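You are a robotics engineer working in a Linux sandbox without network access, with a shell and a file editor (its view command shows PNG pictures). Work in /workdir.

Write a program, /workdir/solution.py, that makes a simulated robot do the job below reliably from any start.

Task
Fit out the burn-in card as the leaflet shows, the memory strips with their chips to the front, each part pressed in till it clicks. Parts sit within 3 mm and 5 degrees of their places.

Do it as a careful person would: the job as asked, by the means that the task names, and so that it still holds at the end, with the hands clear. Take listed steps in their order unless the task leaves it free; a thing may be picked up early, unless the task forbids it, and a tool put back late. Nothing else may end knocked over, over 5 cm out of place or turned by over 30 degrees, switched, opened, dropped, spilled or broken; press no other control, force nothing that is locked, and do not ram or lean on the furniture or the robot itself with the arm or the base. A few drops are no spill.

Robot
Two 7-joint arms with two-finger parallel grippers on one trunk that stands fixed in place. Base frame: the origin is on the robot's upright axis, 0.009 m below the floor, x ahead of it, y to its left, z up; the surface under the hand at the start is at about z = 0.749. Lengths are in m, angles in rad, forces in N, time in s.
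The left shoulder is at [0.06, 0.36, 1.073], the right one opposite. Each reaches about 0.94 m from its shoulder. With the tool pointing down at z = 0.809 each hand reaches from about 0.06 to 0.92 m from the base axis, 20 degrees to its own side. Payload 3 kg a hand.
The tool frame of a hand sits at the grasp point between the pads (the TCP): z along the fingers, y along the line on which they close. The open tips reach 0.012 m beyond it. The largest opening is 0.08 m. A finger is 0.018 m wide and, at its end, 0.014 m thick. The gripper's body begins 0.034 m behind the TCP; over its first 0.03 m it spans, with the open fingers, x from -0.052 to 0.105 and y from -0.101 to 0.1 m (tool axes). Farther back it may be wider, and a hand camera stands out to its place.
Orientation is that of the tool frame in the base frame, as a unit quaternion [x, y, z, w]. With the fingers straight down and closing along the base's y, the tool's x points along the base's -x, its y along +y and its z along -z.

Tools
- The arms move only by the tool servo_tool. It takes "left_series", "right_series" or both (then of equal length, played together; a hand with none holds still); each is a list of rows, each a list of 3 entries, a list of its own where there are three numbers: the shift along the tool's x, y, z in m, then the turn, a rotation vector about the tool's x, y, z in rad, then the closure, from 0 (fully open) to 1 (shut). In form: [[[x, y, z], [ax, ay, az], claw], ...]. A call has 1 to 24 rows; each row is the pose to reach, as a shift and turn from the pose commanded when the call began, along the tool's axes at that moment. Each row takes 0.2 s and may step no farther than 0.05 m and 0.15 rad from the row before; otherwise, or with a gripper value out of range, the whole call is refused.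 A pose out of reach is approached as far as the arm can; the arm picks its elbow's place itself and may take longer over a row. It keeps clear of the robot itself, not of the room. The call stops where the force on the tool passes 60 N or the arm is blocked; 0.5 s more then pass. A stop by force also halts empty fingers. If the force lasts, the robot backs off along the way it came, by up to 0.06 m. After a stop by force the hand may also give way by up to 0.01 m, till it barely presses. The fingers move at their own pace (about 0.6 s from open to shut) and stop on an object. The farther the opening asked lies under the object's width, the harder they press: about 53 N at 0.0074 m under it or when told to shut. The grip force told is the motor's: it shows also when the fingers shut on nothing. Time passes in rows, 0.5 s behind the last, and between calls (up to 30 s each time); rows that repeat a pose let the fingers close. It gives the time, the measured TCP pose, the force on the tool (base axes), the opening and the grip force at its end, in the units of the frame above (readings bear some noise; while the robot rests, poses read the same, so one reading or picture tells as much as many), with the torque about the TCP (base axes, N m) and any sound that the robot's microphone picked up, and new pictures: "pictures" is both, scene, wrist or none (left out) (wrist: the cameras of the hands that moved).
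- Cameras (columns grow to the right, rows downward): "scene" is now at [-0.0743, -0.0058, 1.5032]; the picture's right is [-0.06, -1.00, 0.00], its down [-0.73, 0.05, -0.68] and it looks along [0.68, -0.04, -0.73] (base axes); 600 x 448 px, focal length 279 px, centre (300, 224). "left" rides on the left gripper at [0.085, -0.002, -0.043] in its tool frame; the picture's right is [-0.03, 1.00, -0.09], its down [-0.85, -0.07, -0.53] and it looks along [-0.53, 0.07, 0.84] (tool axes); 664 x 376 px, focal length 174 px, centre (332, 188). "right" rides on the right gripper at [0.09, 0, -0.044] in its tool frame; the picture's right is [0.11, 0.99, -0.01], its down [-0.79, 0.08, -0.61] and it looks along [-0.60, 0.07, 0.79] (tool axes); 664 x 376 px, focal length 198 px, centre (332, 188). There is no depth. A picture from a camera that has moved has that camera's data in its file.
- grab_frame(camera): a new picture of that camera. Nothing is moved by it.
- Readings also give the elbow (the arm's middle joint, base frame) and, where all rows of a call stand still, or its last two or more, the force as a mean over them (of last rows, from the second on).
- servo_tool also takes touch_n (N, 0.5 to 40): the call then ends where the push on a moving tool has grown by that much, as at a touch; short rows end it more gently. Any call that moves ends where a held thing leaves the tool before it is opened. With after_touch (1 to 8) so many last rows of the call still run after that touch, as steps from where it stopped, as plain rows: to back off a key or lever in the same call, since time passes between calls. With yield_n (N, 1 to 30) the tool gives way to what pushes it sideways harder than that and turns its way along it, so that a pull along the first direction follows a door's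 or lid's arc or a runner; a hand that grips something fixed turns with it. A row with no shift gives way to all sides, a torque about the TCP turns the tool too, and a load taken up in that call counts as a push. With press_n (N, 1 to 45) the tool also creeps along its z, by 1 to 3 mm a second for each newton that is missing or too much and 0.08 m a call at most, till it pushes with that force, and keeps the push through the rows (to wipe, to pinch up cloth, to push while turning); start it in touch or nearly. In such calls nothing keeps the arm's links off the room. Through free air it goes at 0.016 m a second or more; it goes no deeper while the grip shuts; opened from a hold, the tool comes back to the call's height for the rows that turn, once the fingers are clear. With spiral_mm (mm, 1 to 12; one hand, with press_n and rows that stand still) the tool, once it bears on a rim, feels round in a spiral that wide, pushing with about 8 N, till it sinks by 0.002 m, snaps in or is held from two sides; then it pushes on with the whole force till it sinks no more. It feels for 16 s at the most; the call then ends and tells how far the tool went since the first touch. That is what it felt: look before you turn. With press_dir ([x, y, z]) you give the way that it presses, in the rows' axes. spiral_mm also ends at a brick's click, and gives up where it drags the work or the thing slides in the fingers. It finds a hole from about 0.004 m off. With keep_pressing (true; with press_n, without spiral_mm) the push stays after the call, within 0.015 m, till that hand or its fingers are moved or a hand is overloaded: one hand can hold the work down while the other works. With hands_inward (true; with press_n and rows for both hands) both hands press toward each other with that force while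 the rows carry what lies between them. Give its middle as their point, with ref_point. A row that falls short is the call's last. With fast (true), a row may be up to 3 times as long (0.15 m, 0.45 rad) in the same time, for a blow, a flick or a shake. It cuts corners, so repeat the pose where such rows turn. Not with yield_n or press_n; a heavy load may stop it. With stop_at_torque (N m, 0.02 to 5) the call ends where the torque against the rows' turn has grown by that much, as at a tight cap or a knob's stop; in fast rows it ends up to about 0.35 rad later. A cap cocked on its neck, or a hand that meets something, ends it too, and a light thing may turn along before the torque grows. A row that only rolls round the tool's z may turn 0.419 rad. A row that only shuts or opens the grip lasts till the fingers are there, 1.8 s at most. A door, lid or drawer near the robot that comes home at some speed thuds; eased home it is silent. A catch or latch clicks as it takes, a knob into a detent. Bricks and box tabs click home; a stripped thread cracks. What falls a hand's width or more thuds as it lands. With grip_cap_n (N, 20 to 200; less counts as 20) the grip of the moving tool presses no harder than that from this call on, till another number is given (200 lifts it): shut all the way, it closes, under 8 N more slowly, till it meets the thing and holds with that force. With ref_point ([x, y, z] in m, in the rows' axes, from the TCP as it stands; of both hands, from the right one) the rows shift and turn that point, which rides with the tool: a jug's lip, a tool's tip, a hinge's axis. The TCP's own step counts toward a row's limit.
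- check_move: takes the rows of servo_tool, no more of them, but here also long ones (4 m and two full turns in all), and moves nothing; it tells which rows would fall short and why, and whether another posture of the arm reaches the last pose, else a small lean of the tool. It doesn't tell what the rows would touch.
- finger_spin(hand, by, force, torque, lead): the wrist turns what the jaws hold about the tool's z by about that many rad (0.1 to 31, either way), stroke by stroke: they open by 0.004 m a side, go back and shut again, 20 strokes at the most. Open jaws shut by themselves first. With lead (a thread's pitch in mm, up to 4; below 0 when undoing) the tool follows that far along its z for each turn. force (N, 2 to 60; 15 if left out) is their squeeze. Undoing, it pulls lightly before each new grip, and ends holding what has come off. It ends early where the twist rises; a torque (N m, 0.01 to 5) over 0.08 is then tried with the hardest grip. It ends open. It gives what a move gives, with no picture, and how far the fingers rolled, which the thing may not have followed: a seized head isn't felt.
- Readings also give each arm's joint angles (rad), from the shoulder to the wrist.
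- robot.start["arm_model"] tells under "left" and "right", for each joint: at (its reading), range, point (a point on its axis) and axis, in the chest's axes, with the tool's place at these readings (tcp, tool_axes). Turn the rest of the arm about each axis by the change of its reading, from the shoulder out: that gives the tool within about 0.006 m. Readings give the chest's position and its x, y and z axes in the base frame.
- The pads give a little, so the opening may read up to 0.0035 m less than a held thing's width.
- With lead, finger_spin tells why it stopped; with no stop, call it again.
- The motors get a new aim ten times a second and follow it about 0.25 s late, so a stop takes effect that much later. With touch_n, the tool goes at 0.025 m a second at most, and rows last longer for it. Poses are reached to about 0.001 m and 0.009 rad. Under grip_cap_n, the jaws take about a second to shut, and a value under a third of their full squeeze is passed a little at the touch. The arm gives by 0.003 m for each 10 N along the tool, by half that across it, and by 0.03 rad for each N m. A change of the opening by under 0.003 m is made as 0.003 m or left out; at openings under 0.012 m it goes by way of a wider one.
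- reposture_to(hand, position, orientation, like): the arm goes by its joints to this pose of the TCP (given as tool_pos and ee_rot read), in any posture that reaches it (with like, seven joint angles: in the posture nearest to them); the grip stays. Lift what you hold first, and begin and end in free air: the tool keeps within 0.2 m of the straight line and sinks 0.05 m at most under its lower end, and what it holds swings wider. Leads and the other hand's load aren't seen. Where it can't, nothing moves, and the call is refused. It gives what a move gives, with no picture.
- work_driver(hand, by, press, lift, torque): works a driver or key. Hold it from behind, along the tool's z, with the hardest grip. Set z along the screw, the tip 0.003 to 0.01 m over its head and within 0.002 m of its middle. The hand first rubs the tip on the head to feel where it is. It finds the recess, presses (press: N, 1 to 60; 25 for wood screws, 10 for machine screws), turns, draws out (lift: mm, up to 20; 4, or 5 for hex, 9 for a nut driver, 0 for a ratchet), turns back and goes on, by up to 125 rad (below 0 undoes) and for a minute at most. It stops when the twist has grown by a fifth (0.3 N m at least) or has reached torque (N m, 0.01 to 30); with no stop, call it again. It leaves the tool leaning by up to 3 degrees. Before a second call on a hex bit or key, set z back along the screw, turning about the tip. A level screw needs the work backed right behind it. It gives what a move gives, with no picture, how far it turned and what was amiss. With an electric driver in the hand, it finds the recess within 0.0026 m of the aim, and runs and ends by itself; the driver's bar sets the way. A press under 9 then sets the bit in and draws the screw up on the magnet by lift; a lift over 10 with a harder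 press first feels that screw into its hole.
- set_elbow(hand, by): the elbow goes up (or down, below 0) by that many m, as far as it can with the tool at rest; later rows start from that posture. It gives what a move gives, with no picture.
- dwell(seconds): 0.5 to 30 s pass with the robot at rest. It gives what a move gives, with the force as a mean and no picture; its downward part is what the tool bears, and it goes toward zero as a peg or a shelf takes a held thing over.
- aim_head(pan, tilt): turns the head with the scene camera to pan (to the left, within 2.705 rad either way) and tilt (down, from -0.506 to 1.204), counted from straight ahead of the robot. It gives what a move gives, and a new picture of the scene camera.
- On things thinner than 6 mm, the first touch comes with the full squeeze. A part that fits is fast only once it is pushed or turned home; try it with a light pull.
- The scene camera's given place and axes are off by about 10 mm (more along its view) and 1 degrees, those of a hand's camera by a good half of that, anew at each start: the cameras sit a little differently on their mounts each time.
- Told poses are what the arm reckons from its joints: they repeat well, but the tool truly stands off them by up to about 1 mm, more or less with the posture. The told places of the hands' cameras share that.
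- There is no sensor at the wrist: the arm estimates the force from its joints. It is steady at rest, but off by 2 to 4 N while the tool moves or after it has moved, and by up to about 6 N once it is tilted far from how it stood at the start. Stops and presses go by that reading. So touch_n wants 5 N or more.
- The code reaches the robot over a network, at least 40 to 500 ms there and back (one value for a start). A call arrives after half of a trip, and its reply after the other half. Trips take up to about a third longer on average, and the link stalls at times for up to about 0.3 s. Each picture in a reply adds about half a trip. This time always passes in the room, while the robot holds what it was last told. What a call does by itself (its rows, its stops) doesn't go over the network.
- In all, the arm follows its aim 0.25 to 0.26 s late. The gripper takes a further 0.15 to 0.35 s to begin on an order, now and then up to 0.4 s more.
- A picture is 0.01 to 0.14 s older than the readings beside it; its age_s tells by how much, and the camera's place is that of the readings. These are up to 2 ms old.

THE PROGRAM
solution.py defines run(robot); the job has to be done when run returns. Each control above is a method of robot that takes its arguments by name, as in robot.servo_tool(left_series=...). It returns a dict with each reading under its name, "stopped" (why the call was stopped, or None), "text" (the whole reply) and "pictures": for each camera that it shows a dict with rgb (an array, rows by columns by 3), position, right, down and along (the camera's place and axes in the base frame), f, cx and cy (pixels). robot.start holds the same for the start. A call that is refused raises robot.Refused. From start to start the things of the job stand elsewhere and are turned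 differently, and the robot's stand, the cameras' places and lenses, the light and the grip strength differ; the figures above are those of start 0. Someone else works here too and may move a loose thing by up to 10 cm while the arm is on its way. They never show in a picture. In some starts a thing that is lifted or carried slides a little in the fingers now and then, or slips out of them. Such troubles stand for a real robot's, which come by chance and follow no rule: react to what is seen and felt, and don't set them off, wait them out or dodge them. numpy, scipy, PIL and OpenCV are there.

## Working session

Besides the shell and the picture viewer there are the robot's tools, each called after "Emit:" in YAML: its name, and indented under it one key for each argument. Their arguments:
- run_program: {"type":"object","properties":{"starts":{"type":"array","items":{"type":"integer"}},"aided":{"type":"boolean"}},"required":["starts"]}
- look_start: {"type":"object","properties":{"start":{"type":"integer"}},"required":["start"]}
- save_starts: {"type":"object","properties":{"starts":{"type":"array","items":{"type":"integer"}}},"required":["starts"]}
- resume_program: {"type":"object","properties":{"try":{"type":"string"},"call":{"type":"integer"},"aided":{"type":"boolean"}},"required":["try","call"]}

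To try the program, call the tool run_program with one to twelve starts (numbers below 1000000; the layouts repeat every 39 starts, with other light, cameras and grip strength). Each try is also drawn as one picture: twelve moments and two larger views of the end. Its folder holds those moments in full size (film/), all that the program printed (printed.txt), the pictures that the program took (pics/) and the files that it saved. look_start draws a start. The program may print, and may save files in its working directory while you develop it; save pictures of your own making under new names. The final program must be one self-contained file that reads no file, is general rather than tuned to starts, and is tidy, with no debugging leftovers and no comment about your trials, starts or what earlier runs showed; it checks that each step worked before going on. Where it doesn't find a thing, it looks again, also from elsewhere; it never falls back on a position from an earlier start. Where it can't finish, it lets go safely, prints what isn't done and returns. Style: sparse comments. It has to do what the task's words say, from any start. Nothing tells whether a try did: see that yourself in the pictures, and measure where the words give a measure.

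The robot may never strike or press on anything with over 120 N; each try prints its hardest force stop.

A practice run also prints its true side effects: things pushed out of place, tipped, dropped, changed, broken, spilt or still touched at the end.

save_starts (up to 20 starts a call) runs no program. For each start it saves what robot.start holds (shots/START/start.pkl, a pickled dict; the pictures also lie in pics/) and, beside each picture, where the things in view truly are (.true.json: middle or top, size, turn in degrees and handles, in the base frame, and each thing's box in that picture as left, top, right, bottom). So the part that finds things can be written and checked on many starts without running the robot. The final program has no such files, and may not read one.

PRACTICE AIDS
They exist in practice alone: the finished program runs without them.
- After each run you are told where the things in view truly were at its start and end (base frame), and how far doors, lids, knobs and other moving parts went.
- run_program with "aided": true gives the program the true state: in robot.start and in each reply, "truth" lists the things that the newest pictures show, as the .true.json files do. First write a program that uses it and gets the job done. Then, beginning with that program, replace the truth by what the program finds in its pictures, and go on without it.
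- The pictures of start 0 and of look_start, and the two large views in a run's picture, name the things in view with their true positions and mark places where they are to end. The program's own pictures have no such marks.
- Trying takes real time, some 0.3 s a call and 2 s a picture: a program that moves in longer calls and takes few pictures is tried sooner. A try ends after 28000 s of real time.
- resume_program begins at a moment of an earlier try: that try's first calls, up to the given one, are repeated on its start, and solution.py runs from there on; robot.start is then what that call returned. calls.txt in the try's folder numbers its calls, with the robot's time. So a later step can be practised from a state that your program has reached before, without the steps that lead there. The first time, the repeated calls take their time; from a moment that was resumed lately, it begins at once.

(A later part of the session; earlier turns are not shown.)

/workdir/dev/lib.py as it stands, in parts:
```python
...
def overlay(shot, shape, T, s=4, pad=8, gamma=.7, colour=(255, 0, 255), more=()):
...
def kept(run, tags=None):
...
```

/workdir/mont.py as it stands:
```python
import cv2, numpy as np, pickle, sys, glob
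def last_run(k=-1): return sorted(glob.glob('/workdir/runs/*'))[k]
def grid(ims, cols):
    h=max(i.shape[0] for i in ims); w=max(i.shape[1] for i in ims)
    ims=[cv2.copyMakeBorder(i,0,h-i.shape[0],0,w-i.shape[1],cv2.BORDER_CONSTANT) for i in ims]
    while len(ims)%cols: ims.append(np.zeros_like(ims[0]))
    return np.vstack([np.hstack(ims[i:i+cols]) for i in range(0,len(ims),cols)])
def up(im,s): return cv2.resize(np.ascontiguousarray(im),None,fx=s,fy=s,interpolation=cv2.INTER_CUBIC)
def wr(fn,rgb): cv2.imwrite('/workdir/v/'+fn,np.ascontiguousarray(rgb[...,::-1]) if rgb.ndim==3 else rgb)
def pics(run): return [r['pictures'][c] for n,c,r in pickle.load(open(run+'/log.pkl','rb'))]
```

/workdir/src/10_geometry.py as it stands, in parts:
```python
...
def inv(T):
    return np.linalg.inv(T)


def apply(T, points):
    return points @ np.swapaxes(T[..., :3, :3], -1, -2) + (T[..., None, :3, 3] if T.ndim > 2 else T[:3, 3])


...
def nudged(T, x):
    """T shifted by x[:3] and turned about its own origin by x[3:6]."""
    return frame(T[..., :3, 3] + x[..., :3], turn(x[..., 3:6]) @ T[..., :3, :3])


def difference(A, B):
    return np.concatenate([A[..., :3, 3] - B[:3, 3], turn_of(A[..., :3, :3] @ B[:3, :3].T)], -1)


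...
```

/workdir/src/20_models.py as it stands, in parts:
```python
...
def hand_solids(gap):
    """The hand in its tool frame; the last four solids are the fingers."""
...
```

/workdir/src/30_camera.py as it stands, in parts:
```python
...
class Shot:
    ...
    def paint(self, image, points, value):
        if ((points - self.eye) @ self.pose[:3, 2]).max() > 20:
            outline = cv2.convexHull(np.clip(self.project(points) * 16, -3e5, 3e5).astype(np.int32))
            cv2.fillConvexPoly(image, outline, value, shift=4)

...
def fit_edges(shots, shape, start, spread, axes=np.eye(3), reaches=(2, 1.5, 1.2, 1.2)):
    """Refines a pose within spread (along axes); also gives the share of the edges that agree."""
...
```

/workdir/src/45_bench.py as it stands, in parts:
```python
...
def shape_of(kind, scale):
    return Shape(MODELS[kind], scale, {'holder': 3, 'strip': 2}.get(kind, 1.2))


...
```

```bash
cd /workdir; head -75 runs/021_start3/log.txt | cut -c1-200; grep -h change runs/021_start*/log.txt | tr '\n' ' '
```

```text
None None t 0.0
card like 0.71
cal right 10 [602.42 -7.28 760.97] 0.9415 0.63 [-2.73 -5.6 1.31 -0.06 -0.4 0.46]
cal left 10 [602.66 -7.66 760.78] 0.9418 0.65 [2.4 1.73 -7.63 -0.48 0.06 0.11]
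strip (-22, 70, 8.1) t 117.5
holder [653.54 -236.9 747.63] 0.56 22
  strip [0.4 0.6 -0.2 -0. -0. 0.2] 0.55 off [-1.1 0.5 -0.6] yaw 0 tilt 1/0
  strip [0. -1.8 -0.2 0. -0. 1.] 0.48 off [-0.4 -1.4 -0.6] yaw -1 tilt 0/0
  strip [0.1 -1.4 -0.2 0. -0. 0.2] 0.55 off [0.2 -0.5 -0.6] yaw 0 tilt 0/0
  strip [-0.3 0.3 1.8 0. -0. 0.2] 0.67 off [0.2 -0.1 -0.6] yaw 0 tilt 2/0
  pick right 0.9 w 2 tilt 0 grip [0. 0. 8.] off [0.2 -0.1 -0.6] yaw 0 tilt 2/0
  confirm [0.3 0.29 0.02 0.12] 0.35
  down False 0.0 [0.5 0.8 -0.5]
  closed 2.3 2.0 46.0 [0.7 0.5 -0.6]
  change 0.0167
  seat cost [0.57]
  track [-0.54 -0.1 -0.01 0.08] [0.62 0.62 0.62]
  track [0.01 0.07 -0.18 0.01] [0.58 0.58 0.58]
  touch (0, 0) [-0.3 0.2 8.4 0.2 -0.1 -0.1] [-0.8 -1.5 -0.3] off [-0. -0.6 -0.5] yaw 0 tilt 2/0
  touch (0, 1.2) [0.1 0. 8.1 0.4 0.1 -0.1] [-1.3 -0.7 1.3] off [-0.4 -0.4 -0.2] yaw 0 tilt 2/0
  touch (0, -1.2) [-0.3 -0.1 7.3 0.2 -0.4 -0.1] [0.7 -1.4 3.2] off [-0.1 -0.3 -0.4] yaw 0 tilt 2/0
  touch (1.2, 0) [-0.1 -0.1 7.6 0.1 0.2 -0.1] [2.9 1.4 2.2] off [-0.2 -0.3 -0.7] yaw 0 tilt 2/0
  touch (-1.2, 0) [0.2 0.8 8.4 0.1 0.2 -0.1] [-2.2 -2.8 5.9] off [0.5 -0.2 -0.5] yaw 0 tilt 1/0
  held right [-0.2 0. -0.4 1.4 -0.5 -0.1] 0.85 off [0.3 0.7 -0.2] yaw -1 tilt 71/71
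  seat cost [0.58]
  track [0.68 0.27 0.01 0.49] [0.61 0.6 0.56]
  track [0.08 0.1 0.2 -0.02] [0.57 0.57 0.57]
  touch (0, 0) [-0.2 0.3 7.5 -0.2 0.1 -0.1] [-0.1 -1.6 0.4] off [0.3 -0.5 -0.8] yaw -0 tilt 0/0
  touch (0, 1.2) [-0.1 0.1 8.6 -0.2 0.1 -0.1] [-1.2 -1.2 1.7] off [0.2 -0.3 -0.9] yaw -0 tilt 0/0
  touch (0, -1.2) [-0.8 -0. 7.7 0.3 -0.3 -0.1] [0.1 -0.6 2.1] off [-0.1 -0.3 -1.] yaw -0 tilt 1/0
  touch (1.2, 0) [-0.7 0.3 7.6 -0.2 -0.2 -0.1] [-0.7 0.2 2.4] off [-0.2 -0.5 -0.9] yaw -0 tilt 0/0
  touch (-1.2, 0) [-0.8 0.4 8. 0.3 0. -0.1] [-2.1 -3.2 1.3] off [-0.1 -0.7 -0.3] yaw -0 tilt 1/0
  held right [0.2 -0.1 0.1 -0. -0.6 -0.1] 0.83 off [-0.1 -0. 0.] yaw 0 tilt 72/71
  seat cost [0.56]
  track [-0.49 0.29 -0.04 0.02] [0.63 0.61 0.62]
  track [0.07 0.02 -0.19 0.02] [0.59 0.6 0.59]
  touch (0, 0) [-0.2 -0.1 7.6 0.3 -0.3 0.1] [0.7 0.7 3.] off [-0.2 -0.5 -0.7] yaw -1 tilt 1/0
  touch (0, 1.2) [-0.1 0.2 7.5 -0.1 -0.1 0.1] [-0.9 -0.4 4.5] off [-0.3 -0.8 -0.6] yaw -1 tilt 0/0
  touch (0, -1.2) [-3.5 0.1 6.8 -0.2 -0.1 0.1] [0.9 1.3 0.] off [0.1 -0.7 0.1] yaw -1 tilt 0/0
  touch (1.2, 0) [-0.3 -0.1 7.5 -0.1 -0.1 -0.2] [0.9 3.5 3.8] off [-0.1 -0.5 -0.6] yaw -0 tilt 0/0
  touch (-1.2, 0) [-0.7 -0.2 7.4 0.3 -0.2 -0.2] [2.7 -0.3 3.9] off [0.3 -0.4 -0.5] yaw -0 tilt 1/0
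  held right [-0.2 -0. -0.2 -0.2 0. -0.] 0.81 off [-0.2 0.3 -0.3] yaw -0 tilt 72/72
  seat cost [0.57]
  track [-0.36 -0.1 -0.04 -0.02] [0.59 0.61 0.6]
  track [-0.07 0.02 0.21 -0.03] [0.57 0.57 0.57]
  touch (0, 0) [-0. 0.1 7.4 -0.1 0.3 -0.2] [-2.4 -0.5 0.4] off [0. -0.5 -0.6] yaw -0 tilt 0/0
  touch (0, 1.2) [0.5 0.1 7.6 0.2 0.3 0.1] [-4.9 -1.2 2.5] off [0.6 -0.6 0.2] yaw -1 tilt 0/0
  touch (0, -1.2) [0.3 -0. 7.5 0.2 -0.1 -0.] [-1.8 -2.1 2.6] off [-0.3 -0.5 -0.7] yaw -0 tilt 1/0
  touch (1.2, 0) [0.6 -0.3 7.1 0.1 -0.1 0.1] [-3.7 1.4 2.4] off [0.4 -0.1 -0.3] yaw -1 tilt 1/0
  touch (-1.2, 0) [0.9 -0.6 7.6 -0. 0. -0.] [0.1 -0.7 -0.2] off [0.1 0.2 0.2] yaw -0 tilt 1/0
  held right [0.3 0.2 -0.2 0.1 0.9 0.] 0.83 off [-0.2 0.4 -0.3] yaw -1 tilt 71/71
  seat cost [0.55]
  track [0.79 -0.34 -0.21 -0.34] [0.62 0.61 0.6]
  track [-0.13 0.1 -0.22 -0.01] [0.61 0.61 0.6]
  touch (0, 0) [-0.3 -0.2 8.8 0.2 0. 0.3] [-1.6 -1.1 0.9] off [0.5 -0.6 -0.7] yaw -0 tilt 0/0
  touch (0, 1.2) [0.2 0.2 9. 0. 0. 0.3] [-5.1 -0.1 9.4] off [0. 0. -0.9] yaw -0 tilt 0/0
  touch (0, -1.2) [-0.3 -0.1 7.7 0.1 -0.1 0.3] [-1.6 -0.8 3.] off [0.5 -0.7 -0.6] yaw -0 tilt 1/0
  touch (1.2, 0) [-0.2 -0.2 7.7 0.1 -0.1 0.3] [-2.2 -0.5 2.2] off [0.4 -0.6 -0.6] yaw -0 tilt 0/0
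  touch (-1.2, 0) [0.2 0.8 7.5 0.3 -0.2 0.1] [-3. -3.6 4.9] off [0. -0.6 -0.4] yaw -0 tilt 1/0
  held right [-0.3 -0. 0.1 -0. -0.7 0.1] 0.83 off [0.2 -0. -0.3] yaw -0 tilt 71/71
  seat cost [0.58]
  track [0.52 0.74 0.06 0.36] [0.6 0.6 0.47]
  track [-0.03 0.05 0.15 -0.01] [0.57 0.56 0.57]
  touch (0, 0) [0.1 0.1 7.5 0.1 -0. -0.1] [-1.7 -1.8 3.1] off [-0.2 -0.1 -0.5] yaw -0 tilt 0/0
  touch (0, 1.2) [1.7 0.3 6.4 0.1 0. 0.] [-1.1 -0.9 -1.3] off [0.2 -0.3 -0.4] yaw -0 tilt 0/0
  touch (0, -1.2) [-0. -0.1 7.8 0.3 0.1 -0.1] [-1.9 -1.6 0.8] off [-0.1 -1. 0.2] yaw -0 tilt 0/0
  touch (1.2, 0) [1.6 -0.1 8.8 -0.2 0.1 0.] [-0.2 1.7 -2.7] off [0.3 -0.9 0.2] yaw -0 tilt 0/0
  touch (-1.2, 0) [0.8 0.8 7.3 0.4 0.2 0.] [-3.2 -0.9 2.] off [0.1 -0.9 -0.3] yaw -0 tilt 1/0
  held right [0.1 -0.2 -0. 0.1 -0.2 -0.1] 0.83 off [0.4 0.4 -0.4] yaw 0 tilt 72/71
TROUBLE it doesn't go into its socket
strip (-22, 70, 8.1) t 774.1
  reposture right [1.14 0.47 -1.48 2.25 0.35 1.22 -0.59]
   -> [-0.15 0.05 -0.13 2.26 -0.09 1.16 -0.23]
  locate [412.73 17.79 749.] 0.89 off [0.3 -0.8 -0.1] yaw 0 tilt 90/90
  pick right 6.7 w 28 tilt 0 grip [-45. 10. 0.] off [0.3 -0.8 -0.1] yaw 0 tilt 90/90
  change 0.015   change 0.0165   change 0.0192   change 0.0129   change 0.0052   change 0.0167 
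```

```bash
cd /workdir && for r in 018_start2 019_start3 021_start1; do echo $r; awk '/^relay/{exit} /^strip|touch|push|pressed|fingertips/' runs/$r/log.txt | cut -c1-130 | head -40; done; cd dev; cat > t3.py <<'E'
from lib import *
scale,K=kept(3,['own'])
g=lambda im:(255*(im/255.)**.7).astype(np.uint8)
ims=[g(up(K[n][0][0].rgb[40:376,200:470],3)) for n in (0,1)]
scale,K=kept(1,['own'])
ims+=[g(up(K[n][0][0].rgb[40:376,200:470],3)) for n in (0,)]
wr('a.png',cv2.resize(grid(ims,3),None,fx=.7,fy=.7,interpolation=cv2.INTER_AREA))
E
python3 t3.py
```

```text
018_start2
strip (-22, 70, 8.1) t 115.5
strip (-22, 70, 8.1) t 284.8
  touch (0, 0) [-0.2 -0.3 5.2 -0. -0.1 -0.2] [0.4 0.8 0.9] off [-0.7 0. -1.] yaw -0 tilt 1/0
  touch (0, 1.2) [0.3 -0.1 6.2 0.1 0.4 -0.] [-4.5 -1.1 1.2] off [-0.1 -0.2 -1.] yaw 0 tilt 1/0
  touch (0, -1.2) [-0.5 -0. 4.6 -0.2 -0.1 -0.] [4.6 1.1 -0.5] off [-0.3 -0.3 -1.4] yaw -1 tilt 1/0
   push [1.2 0.4 5.9] [3. 0. 9.] 4.2
   push [1.9 0.7 8.1] [2. 1. 12.] 0.8
  pressed True [-0.5 -0.1 0.8 -0.2 -0.2 -0.]
strip (-22, 45, 8.1) t 523.5
  touch (0, 0) [0.3 0.2 3.8 -0.3 0.3 0.1] [-3.6 1.9 0.2] off [-1. -0.8 -0.4] yaw 0 tilt 1/0
   push [1.6 -0.5 2.5] [-2. -1. 4.] 0.4
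  pressed True [0.3 0.3 0.4 -0.3 0.3 0.1]
strip (-22, 20, 8.1) t 632.6
  touch (0, 0) [0.1 -0. 0.7 -0.1 0.2 0.1] [-4.2 1.4 4.] off [-1.1 0.3 -0.5] yaw 0 tilt 1/0
  pressed True [0.2 -0. 0.6 0. 0.4 0.1]
strip (-22, -5, 8.1) t 725.3
  touch (0, 0) [-0.2 0.2 3.7 -0.2 -0.2 0.3] [0.6 -0.4 6.8] off [-1.2 0. -0.5] yaw 0 tilt 0/0
   push [0. -0.1 3.3] [1. -2. 10.] 0.7
  pressed True [-0.4 0.2 0.7 -0.1 -0.1 -0.1]
019_start3
strip (-22, 70, 8.1) t 109.6
strip (-22, 70, 8.1) t 261.2
  touch (0, 0) [-0.3 0.1 7.3 0.1 -0. 0.1] [-0.7 2. 2.2] off [-2.9 -2.8 -0.1] yaw -0 tilt 2/0
  touch (0, 1.2) [1.5 0.4 5.6 0.1 -0.2 0.1] [1.8 -0.2 0.5] off [-2.8 -2.1 -0.4] yaw -0 tilt 2/0
  touch (0, -1.2) [-0.6 0.1 6.2 0.1 -0.1 0.2] [1.2 1. 4.] off [-2.7 -2.9 -0.] yaw -1 tilt 2/0
  touch (1.2, 0) [0.5 -1.5 4.6 0.1 -0. 0.2] [1.4 -0.1 -1.] off [-2.7 -2.2 0.6] yaw -1 tilt 2/0
   push [1.1 -0.6 6.1] [-0. 1. 10.] 4.2
   push [1.9 -1.2 11.] [-2. 3. 20.] 4.2
   push [2.8 -2. 15.2] [-2. 2. 26.] 4.2
   push [3.8 -2.8 20.1] [-4. 5. 35.] 4.2
   push [4.7 -3.7 24.] [-4. 4. 42.] 4.2
   push [5.6 -4.4 27.1] [-3. 3. 46.] 4.3
   push [6.2 -4.9 28.8] [-2. 3. 50.] 4.2
  pressed True [-0.4 0.1 -0.7 -0. 0.1 0.1]
strip (-22, 45, 8.1) t 388.2
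  touch (0, 0) [-0.3 -0.5 6.3 -0.1 -0.1 -0.] [0.2 1.7 -0.4] off [-2.5 -2.9 0.5] yaw -0 tilt 2/0
  touch (0, 1.2) [1.7 -0.5 4.5 -0.1 -0.2 -0.] [-0.1 0.6 0.6] off [-2.5 -2.9 0.3] yaw -0 tilt 2/0
   push [0.9 -0.1 5.1] [-4. 3. 11.] 3.9
   push [0.9 -1.9 8.4] [-3. -0. 15.] 2.5
   push [2.4 -2.5 11.1] [-3. 0. 20.] -1.4
  pressed True [-0.1 -0.4 -1.4 -0.4 -0.1 -0.]
strip (-22, 20, 8.1) t 479.1
  touch (0, 0) [-0.1 -0.5 6.4 0.2 0. 0.1] [-3.5 1.4 1.] off [-2.5 -3.1 0.1] yaw -0 tilt 1/0
  touch (0, 1.2) [2.7 -0.3 5.4 -0.2 -0. 0.1] [-1.9 2.2 -1.2] off [-2.3 -3.2 0.1] yaw -0 tilt 1/0
  touch (0, -1.2) [-0.2 -0.5 6. -0.2 -0.2 0.1] [-1.9 2.8 2.] off [-2.4 -3. -0.5] yaw -0 tilt 1/0
  touch (1.2, 0) [0.3 -0.7 7.2 -0.2 -0. -0.1] [-0.4 1.6 -2.5] off [-2.9 -2.8 -0.7] yaw -0 tilt 1/0
  touch (-1.2, 0) [0.1 0.1 6.1 -0.2 -0.2 -0.1] [-3.1 -0.8 1.] off [-2.7 -2.6 -0.6] yaw -0 tilt 1/0
  touch (0, 0) [0.5 -0.3 5.9 -0.2 0. -0.1] [-0.8 0.9 2.4] off [-3.4 -2.6 0.2] yaw 1 tilt 0/0
  touch (0, 1.2) [0.7 0.1 6.1 -0.2 0.1 -0.1] [-1.9 3.4 2.8] off [-2.6 -3. 1.] yaw 1 tilt 1/0
  touch (0, -1.2) [0.4 -0. 6.2 -0.4 -0.2 0.1] [0.5 1.4 1.6] off [-3.3 -2.9 0.9] yaw 0 tilt 0/0
  touch (1.2, 0) [1. -0.3 6. -0.5 -0.1 -0.1] [-3.6 6.6 4.1] off [-2.9 -2.5 1.1] yaw 1 tilt 1/0
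  touch (-1.2, 0) [0.5 -0.6 6. -0.1 -0.1 -0.1] [3.9 1. 0.] off [-3.4 -2.3 0.1] yaw 1 tilt 1/0
  touch (0, 0) [0.1 -0.7 5.6 -0.2 0.4 -0.1] [-2.2 1.2 3.3] off [-2.6 -2.7 1.] yaw -0 tilt 1/0
  touch (0, 1.2) [0.4 -1.1 6.5 -0.3 0.6 -0.2] [-1.2 -0.9 0.3] off [-2.8 -3.2 0.1] yaw -0 tilt 1/1
  touch (0, -1.2) [-0.6 -0.7 5.9 -0.4 -0.4 0.1] [0. -2.4 3.6] off [-3. -2.6 0.7] yaw 1 tilt 1/1
  touch (1.2, 0) [-0. -1.4 4.7 -0.5 0. 0.1] [-1.8 0.8 5.5] off [-2.5 -2.9 0.9] yaw -0 tilt 1/1
   push [0.6 -0.5 3.1] [1. 2. 10.] 4.5
   push [1.4 -1.4 7.9] [-1. 1. 19.] 4.2
   push [2.2 -1.9 10.8] [-1. 2. 24.] 2.5
   push [3.2 -2.6 15.8] [-2. 2. 33.] 1.6
021_start1
strip (-22, 70, 8.1) t 128.4
  touch (0, 0) [0.4 0.2 1.5 0. -0.1 -0.2] [-0.9 1.4 3.2] off [-0.3 -0.2 -0.2] yaw -0 tilt 1/0
   push [1.1 -0.3 4.2] [-0. 3. 9.] -0.2
  pressed True [0.3 0.2 -0.2 -0.1 -0.2 -0.2]
strip (-22, 45, 8.1) t 302.2
  touch (0, 0) [0.5 0.5 0.9 -0.2 -0.1 0.] [-1.8 1.4 2.8] off [-0.7 0.4 0.4] yaw -0 tilt 1/0
  pressed True [0.6 0.5 0.9 -0.2 0.1 -0.]
strip (-22, 20, 8.1) t 378.6
  touch (0, 0) [0. 0.2 2.1 -0. -0.1 0.1] [-2. -0.1 3.8] off [-0.2 -0.6 0.4] yaw -0 tilt 1/0
   push [0.8 -0.1 4.3] [-2. -1. 9.] 0.2
  pressed True [-0.2 0.2 0.2 -0. -0.1 0.1]
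strip (-22, -5, 8.1) t 456.6
  touch (0, 0) [0.2 -0.3 1.3 -0.3 -0.2 -0.2] [-1.5 -3.7 2.1] off [-0. 0.7 -0.1] yaw 0 tilt 2/0
   push [1.1 -0.5 5.] [-1. -2. 8.] 0.0
  pressed True [0.1 -0.6 0.1 -0.2 -0.1 -0.1]
```

View /workdir/v/a.png

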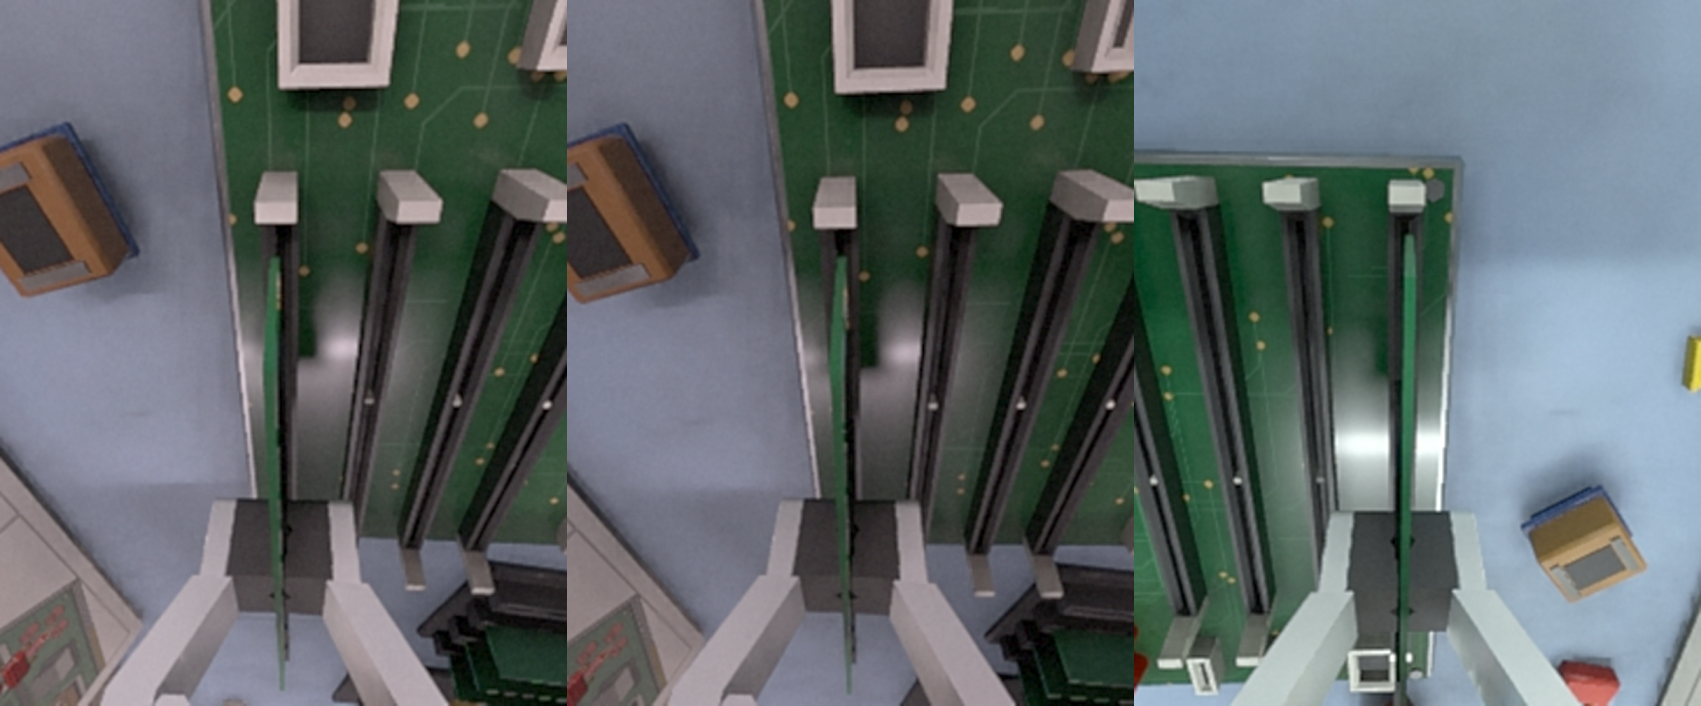

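```bash
cd /workdir/dev && cat > t3.py <<'E'
from lib import *
ims=[]
for run in ('020_start0','021_start1','021_start3'):
    scale,K=kept('/workdir/runs/'+run,['own'])
    if run[-1]=='3': K=K[:2]+[k for k in K if k[1]!='strip']
    for (shot,),kind,pose,grip,gap in K:
        shape=shape_of(kind,scale); T=pose@inv(grip)
        shot.open[:]=1
        eye=apply(inv(pose),shot.eye)
        for s in hand_solids(gap+1.5)[-4:]:
            if eye[1]*np.sign(s[0,1])>gap/2: shot.paint(shot.open,apply(pose,s),0)
        out=[]
        for d in ([0,0,0,0,0,0],[0,0,2,0,0,0],[0,0,-2,0,0,0],[2.5,0,0,0,0,0],[-2.5,0,0,0,0,0],[0,0,0,0,6,0],[0,0,6,0,0,0]):
            B=np.kron(np.eye(2),pose[:3,:3]); S=nudged(T,B@d)
            F,share=fit_edges([shot],shape,S,(1.5,.5,1.5,.3,3,.3),pose[:3,:3],reaches=(4,3,2,1.5,1.2))
            foot=shape.corners[shape.corners[:,2]<shape.corners[:,2].min()+.1]
            e=B.T@difference(F,S)
            out.append(f'{e[0]:4.1f} {e[2]:4.1f} {e[4]:4.1f} {share:.2f}')
        print(run[-1],kind.ljust(5),' | '.join(out))
        if run[-1]=='1': ims.append(overlay(shot,shape,T,4 if kind!='strip' else 2,14))
wr('a.png',grid(ims,6))
E
python3 t3.py; sed -n '/^relay/,$p' ../runs/021_start3/log.txt | grep "^[a-z]\|touch\|push\|pressed\|TROU" | grep -v leads | cut -c1-110
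```

```text
0 strip -0.5 -1.0 -1.2 0.60 | -0.8 -1.7 -1.1 0.60 |  0.0 -0.2 -1.1 0.61 |  0.7 -0.4 -2.3 0.52 |  0.7 -0.7 -1.6 0.58 |  0.1 -0.9 -4.3 0.46 | -0.3  0.3  5.6 0.38
0 strip  0.7 -0.2 -0.6 0.55 |  0.3 -0.8 -1.0 0.50 |  0.9  0.8 -0.8 0.56 | -0.8  0.1 -1.0 0.50 |  1.4  0.1 -1.2 0.53 |  0.6  0.8 -3.2 0.35 | -0.2 -1.6  0.6 0.48
0 strip  0.0 -1.4 -0.3 0.62 | -0.1 -1.8 -0.2 0.52 |  0.3 -0.2 -0.5 0.60 | -1.2 -1.0 -0.4 0.54 |  1.1 -1.1 -0.7 0.65 |  0.3 -0.4 -1.2 0.36 |  1.2  1.0 -0.7 0.32
0 strip  0.6  0.7 -2.7 0.57 |  0.2  0.4 -2.4 0.60 |  0.9  1.3 -3.0 0.56 |  0.2  0.8 -2.1 0.59 |  0.5  0.9 -2.5 0.56 |  0.2  0.7 -1.8 0.48 | -0.3 -0.5 -1.3 0.59
0 relay -0.3 -0.3 -1.1 0.62 |  0.0 -1.7 -0.2 0.54 | -0.1  1.5  0.1 0.71 | -0.8 -0.9 -0.6 0.68 |  1.8 -0.1 -1.5 0.65 |  0.1 -0.6 -4.8 0.67 | -0.7  1.3 -0.0 0.43
0 fuse   0.2  0.4 -0.3 0.75 | -0.5 -0.9  0.9 0.80 |  0.4  1.1  1.7 0.53 | -0.7 -0.5  0.4 0.76 | -0.2  0.4  2.3 0.58 |  0.4  0.6 -1.2 0.83 | -0.4 -0.6 -0.3 0.44
0 fuse  -0.0  0.6  0.7 0.72 | -0.8 -0.8  0.2 0.79 |  0.0  0.7 -0.1 0.67 | -1.1 -0.4  0.9 0.74 |  0.1  0.4 -0.2 0.60 |  0.2  0.3 -1.3 0.81 | -0.5 -1.2 -0.5 0.42
0 flash  0.3 -0.7  0.2 0.79 |  1.8 -1.7 -0.8 0.62 |  0.3  1.3  0.2 0.79 | -0.3  0.0 -0.6 0.60 |  2.4 -0.5  0.1 0.74 |  0.4 -0.7 -5.6 0.79 |  0.2 -1.1 -2.1 0.29
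0 flash  0.7 -0.3 -1.6 0.76 |  0.1 -1.0  3.0 0.31 |  0.3  0.2 -2.9 0.40 | -1.5 -0.4 -1.5 0.77 | -0.7  1.2 -3.7 0.46 |  0.8 -0.3 -7.2 0.74 |  0.2  0.3 -3.5 0.41
0 sink   0.1 -0.6  0.6 0.79 |  1.1  0.0 -2.2 0.48 |  0.2  1.2  1.5 0.80 |  1.4 -0.3 -2.4 0.55 |  2.5 -0.6  0.7 0.78 |  0.3 -0.7 -2.5 0.77 |  0.7 -0.3  3.3 0.39
0 link  -0.3 -0.4  0.7 0.72 | -0.2 -0.9 -0.7 0.47 |  0.2  1.3  1.5 0.72 | -0.2 -1.0 -1.7 0.55 |  0.5  0.6 -0.8 0.70 |  0.3 -0.9 -2.5 0.64 |  0.7  1.0  0.2 0.30
0 link  -0.6 -1.2 -0.1 0.59 | -0.8 -0.9 -0.2 0.45 |  0.1  0.2 -0.2 0.66 | -0.7 -0.6  0.6 0.37 |  0.7 -0.4 -1.1 0.62 | -0.5 -0.5  1.1 0.60 | -0.2 -0.2 -0.4 0.37
1 strip  0.6 -0.5  1.9 0.71 |  0.5 -0.7  2.1 0.70 |  0.5 -0.3  1.5 0.78 |  1.0 -0.4  1.5 0.72 |  0.4 -0.5  1.9 0.74 |  0.5 -0.1  0.1 0.80 |  0.4 -0.9  1.5 0.57
1 strip  0.8 -0.8  1.2 0.69 |  0.8 -0.8  1.2 0.67 |  0.8 -0.6  1.2 0.72 |  0.7 -0.8  1.4 0.67 |  0.3 -0.9  1.8 0.66 |  0.5 -0.7  0.5 0.71 |  0.2 -0.8  1.0 0.52
1 strip -0.1 -0.9 -0.4 0.51 | -0.1 -1.3  0.9 0.55 |  0.1 -0.2 -1.1 0.51 |  0.0 -1.0 -0.3 0.57 |  0.2 -0.8 -0.5 0.51 | -0.2 -1.1 -1.6 0.47 | -0.0 -1.2  4.6 0.41
1 strip  0.1 -0.8 -0.6 0.65 | -0.0 -1.3  0.6 0.63 |  0.1  0.0 -1.3 0.62 | -0.1 -0.8 -0.4 0.66 |  0.0 -0.6 -0.7 0.60 |  0.2 -0.1 -4.5 0.59 | -0.0 -1.3  4.4 0.55
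1 relay -1.8  0.4 -2.0 0.53 | -1.7 -0.5  0.6 0.41 | -1.5  2.1 -2.1 0.51 | -3.6 -0.1 -2.7 0.46 | -0.0  0.8 -1.1 0.56 | -2.1  0.4 -2.9 0.45 |  0.0  0.4  0.9 0.23
1 fuse   0.4  0.9  2.3 0.58 | -0.4 -0.4  0.3 0.58 |  0.4  0.9 -0.4 0.38 | -0.1  0.1  0.7 0.54 |  0.2  0.6 -0.1 0.40 |  0.0  0.6  1.0 0.57 | -0.1 -0.3 -0.2 0.45
1 fuse  -0.9 -0.7  0.2 0.48 |  0.3  0.7 -0.1 0.34 | -0.2  0.6  2.1 0.46 |  0.2  0.6 -0.1 0.34 | -0.3  0.1  1.5 0.52 | -0.6 -0.7 -0.5 0.48 |  0.5  0.8 -0.6 0.38
1 flash  2.2 -1.1  2.5 0.65 |  2.2 -2.0 -2.3 0.46 | -0.8  1.2  3.1 0.57 |  1.3 -1.2  0.2 0.52 |  2.8 -0.4  3.3 0.58 |  1.0 -0.8 -2.2 0.63 | -0.3 -0.5  3.7 0.37
1 flash -0.2 -0.5 -2.0 0.79 | -0.7  0.2 -4.3 0.39 | -0.1  0.9  3.0 0.59 |  0.6 -0.3  3.0 0.45 |  2.5 -0.8 -0.3 0.69 |  0.4 -0.1 -2.1 0.58 | -0.6  0.4  0.2 0.21
1 sink   0.1 -0.6  0.8 0.80 |  1.9 -1.2 -4.6 0.60 |  0.2  1.2  2.1 0.80 |  0.6  0.1 -1.8 0.64 |  2.5 -0.6  1.5 0.82 |  0.2 -0.8 -3.1 0.81 |  0.5 -1.7  2.9 0.39
1 link   0.1  0.3 -0.0 0.60 | -0.7 -1.2 -0.9 0.58 |  0.6  1.9  0.6 0.60 | -1.4 -0.3  0.9 0.61 |  0.5  1.4 -1.5 0.58 |  0.5 -0.2 -3.6 0.51 |  0.5 -0.9 -0.8 0.32
1 link   0.2  0.0  2.4 0.48 |  0.2 -1.7  2.1 0.56 | -0.7  1.5  1.7 0.34 | -0.6 -0.7  0.9 0.58 |  0.4  0.5  1.5 0.40 | -0.7  0.3 -0.1 0.49 | -0.4  0.5 -0.8 0.52
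3 strip -0.0  0.1 -0.9 0.63 | -0.3 -0.5 -0.4 0.63 |  0.1  0.9 -1.1 0.61 | -0.1  0.0 -0.4 0.62 | -0.0  0.1 -0.9 0.63 |  0.0  0.3 -3.8 0.61 | -0.7 -1.7  0.4 0.56
3 strip  0.8 -1.0 -0.7 0.56 |  0.7 -1.5 -0.2 0.51 |  0.5 -0.7 -0.8 0.64 |  0.4 -1.2 -0.3 0.61 | -0.1 -1.4  0.3 0.62 |  0.0 -1.2 -3.4 0.65 |  0.8 -0.5 -2.5 0.45
3 relay  0.2 -0.3 -1.6 0.62 |  0.6 -1.4 -0.4 0.50 |  0.4  1.5 -1.0 0.64 | -1.4 -0.6 -2.2 0.60 |  2.1 -0.1 -0.8 0.59 | -0.4 -0.5 -2.1 0.55 | -1.1 -1.7 -0.7 0.31
3 fuse  -0.8  0.8 -0.6 0.55 | -0.8 -1.0  1.5 0.56 | -0.1  0.8 -0.2 0.54 | -0.5 -0.4  2.0 0.49 | -0.3  0.8 -1.5 0.64 | -0.1  0.5  0.9 0.52 | -0.2 -1.2  0.4 0.34
3 fuse   0.1  0.6  0.5 0.61 | -0.7 -0.9  0.3 0.63 |  0.8  2.0  0.7 0.60 | -1.1 -0.4  1.3 0.60 |  0.9  1.6 -0.1 0.65 |  0.1  0.2 -1.0 0.57 | -0.1  0.1  0.0 0.28
3 flash  0.0  0.2 -0.4 0.67 |  0.1 -1.7 -0.6 0.64 | -1.5  1.5 -1.9 0.54 | -2.0  0.1 -0.4 0.62 |  0.8 -0.3 -4.5 0.54 | -0.1  0.1 -3.9 0.67 | -0.9  0.6  8.9 0.43
3 flash  0.8  0.1 -1.3 0.72 |  0.7 -1.8 -1.8 0.70 |  0.2  0.5  2.6 0.47 | -1.5  0.1 -1.5 0.71 |  1.3  0.1  5.0 0.58 |  0.7 -0.4  1.3 0.54 |  1.5 -1.9  2.8 0.33
3 sink   0.1 -0.8 -0.4 0.71 |  2.7 -1.3 -1.4 0.52 |  0.4  0.9  1.2 0.71 |  1.2  0.0 -0.7 0.52 |  2.5 -0.8  0.3 0.72 |  0.6 -0.8 -0.7 0.70 |  0.1 -0.5  0.2 0.34
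3 link  -0.2  0.4  0.4 0.51 | -0.8 -1.2 -0.6 0.48 |  0.6  1.8  1.2 0.47 | -1.3 -0.5  1.4 0.46 |  0.8  1.3 -1.0 0.49 |  0.5 -0.2 -2.4 0.46 | -0.0  0.2 -0.4 0.50
3 link  -0.5  0.6  1.8 0.40 | -1.1  0.2 -0.8 0.47 | -1.6  2.3 -2.4 0.38 | -0.4 -0.6  0.3 0.46 | -0.5  1.4 -1.6 0.49 |  0.0  0.4  0.7 0.42 | -1.1 -0.3  0.1 0.39
relay (83, 60, 7.3) t 2806.5
TROUBLE it wasn't found where a hand can take it
relay (83, 60, 7.3) t 2860.2
holder [653.7 -236.9 747.8] 0.56 28
TROUBLE it can't be fitted as it is held
relay (83, 60, 7.3) t 3029.6
  touch (0, 0) [0.5 0.9 3.9 -0. -0. -0.1] [0.5 0.9 0.9] off [-0.2 -0.4 -0.6] yaw -0 tilt 0/0
   push [1.4 1.3 5.6] [-1. -1. 11.] 3.9
   push [2.3 1.8 10.] [-3. -3. 21.] 3.8
   push [3.3 2.3 13.4] [-4. -2. 27.] 3.8
   push [4.4 2.8 17.7] [-3. -3. 34.] 3.7
   push [0. 0. 0.] [3. 1. 1.] -0.7
  pressed True [-0.7 0.2 -0.7 0.3 -0.4 -0.]
fuse (83, 22, 7.8) t 3123.3
  touch (0, 0) [0.7 0.1 1.5 0.2 -0.4 -0.2] [-0.6 -2.6 1.6] off [-0.4 -0.7 -0.4] yaw -0 tilt 2/0
   push [1.8 0.9 6.4] [-2. -3. 12.] 1.2
   push [2.6 1.7 10.3] [-4. -4. 20.] 1.1
   push [3.8 2.6 14.3] [-4. -4. 27.] 1.0
   push [5.1 3.2 17.8] [-3. -4. 33.] 0.0
  pressed True [1. 0. 0. 0.3 -0.8 -0.3]
fuse (83, -5, 7.8) t 3251.7
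TROUBLE it has to be laid in the open first
fuse (83, -5, 7.8) t 3291.9
  touch (0, 0) [0.1 -0.3 1.7 0.3 0.3 -0.3] [1.7 -1.5 4.5] off [0.4 -0. -0.8] yaw -0 tilt 3/0
   push [0.5 -0.6 5.4] [1. -2. 9.] 1.6
   push [1.3 -1.3 10.5] [-3. 1. 18.] 1.3
   push [2.2 -2. 15.2] [-1. 0. 26.] 1.2
   push [3.1 -2.8 20.] [-2. 1. 34.] 0.8
   push [3.9 -3.5 23.9] [-2. 1. 39.] 0.2
  pressed True [-0. -1. 0.1 0.1 0. -0.4]
flash (-76, -52, 7.3) t 3425.8
  touch (0, 0) [0.6 -0.5 4.8 -0.3 -0. -0.2] [1.3 -0.9 0.2] off [0.9 -0.9 -1.3] yaw -0 tilt 1/0
  touch (0, 1.2) [2.6 0. 5.8 -0.1 -0.3 -0.2] [0.9 -1.2 -1.3] off [0.8 -0.4 -1.3] yaw -0 tilt 0/0
  touch (0, -1.2) [-0.3 -0.2 1.9 -0.1 -0.3 -0.] [-2.9 -2.1 4.] off [0.7 -0.2 -0.4] yaw -0 tilt 0/0
   push [1.7 0.7 5.8] [-2. -2. 11.] 1.8
   push [2.7 1.6 10.] [-3. -3. 19.] 1.7
   push [3.6 2.5 14.4] [-2. -3. 27.] 1.6
   push [4.5 3.2 18.2] [0. -1. 34.] 0.7
  pressed True [-0.5 -0.3 0.7 0.2 -0.2 -0.]
flash (-26, -52, 7.3) t 3520.5
  touch (0, 0) [-0.8 -0.7 3.8 -0.2 0.1 -0.3] [1.1 1.5 5.5] off [0.6 0. -0.1] yaw -0 tilt 0/0
   push [-0.1 -1.4 4.5] [3. 0. 7.] 1.3
   push [1. -2.4 10.9] [-1. 2. 19.] 1.2
   push [1.7 -3.4 15.1] [0. 3. 27.] 1.1
   push [2.1 -3.8 18.7] [-2. 4. 36.] 0.2
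  pressed True [-0.8 -0.9 0.2 -0.3 0.1 -0.3]
sink (24, -52, 5.9) t 3586.7
  touch (0, 0) [0.2 -0.2 0.4 -0.3 -0.2 -0.2] [-2. -1.1 -1.8] off [-0.1 -0.4 0.2] yaw -0 tilt 0/0
   push [1.6 0.8 7.] [-4. -2. 12.] 0.1
   push [2.5 1.6 9.9] [-5. -2. 18.] -0.9
  pressed True [0. 0. -0.9 0.1 -0.2 -0.2]
link (77, -36, 9.5) t 3656.0
  touch (0, 0) [1.2 -1. 8.4 -0.2 -0.4 -0.3] [0.4 1.5 0.4] off [-0.3 1.2 -1.3] yaw -0 tilt 1/0
  touch (0, 1.2) [2.3 -1. 9.3 -0.2 0.1 -0.3] [-0.9 0.1 -0.6] off [-0.2 1.2 -2.2] yaw -0 tilt 1/0
  touch (0, -1.2) [0.9 -0.9 1.3 -0.2 0.1 0.3] [-0.6 1.3 5.] off [0.1 1.1 -2.2] yaw 0 tilt 1/0
  pressed True [1. -0.9 1.3 -0.1 0.3 0.3]
link (77, -64, 9.5) t 3776.0
  touch (0, 0) [0.8 -0.4 1.6 -0.3 -0.1 0.2] [1.9 -3.2 3.] off [0.5 -0.6 -1.5] yaw -1 tilt 5/0
  pressed True [0.9 -0.5 1.5 -0. 0.2 0.2]
link (77, -64, 9.5) t 3859.9
```

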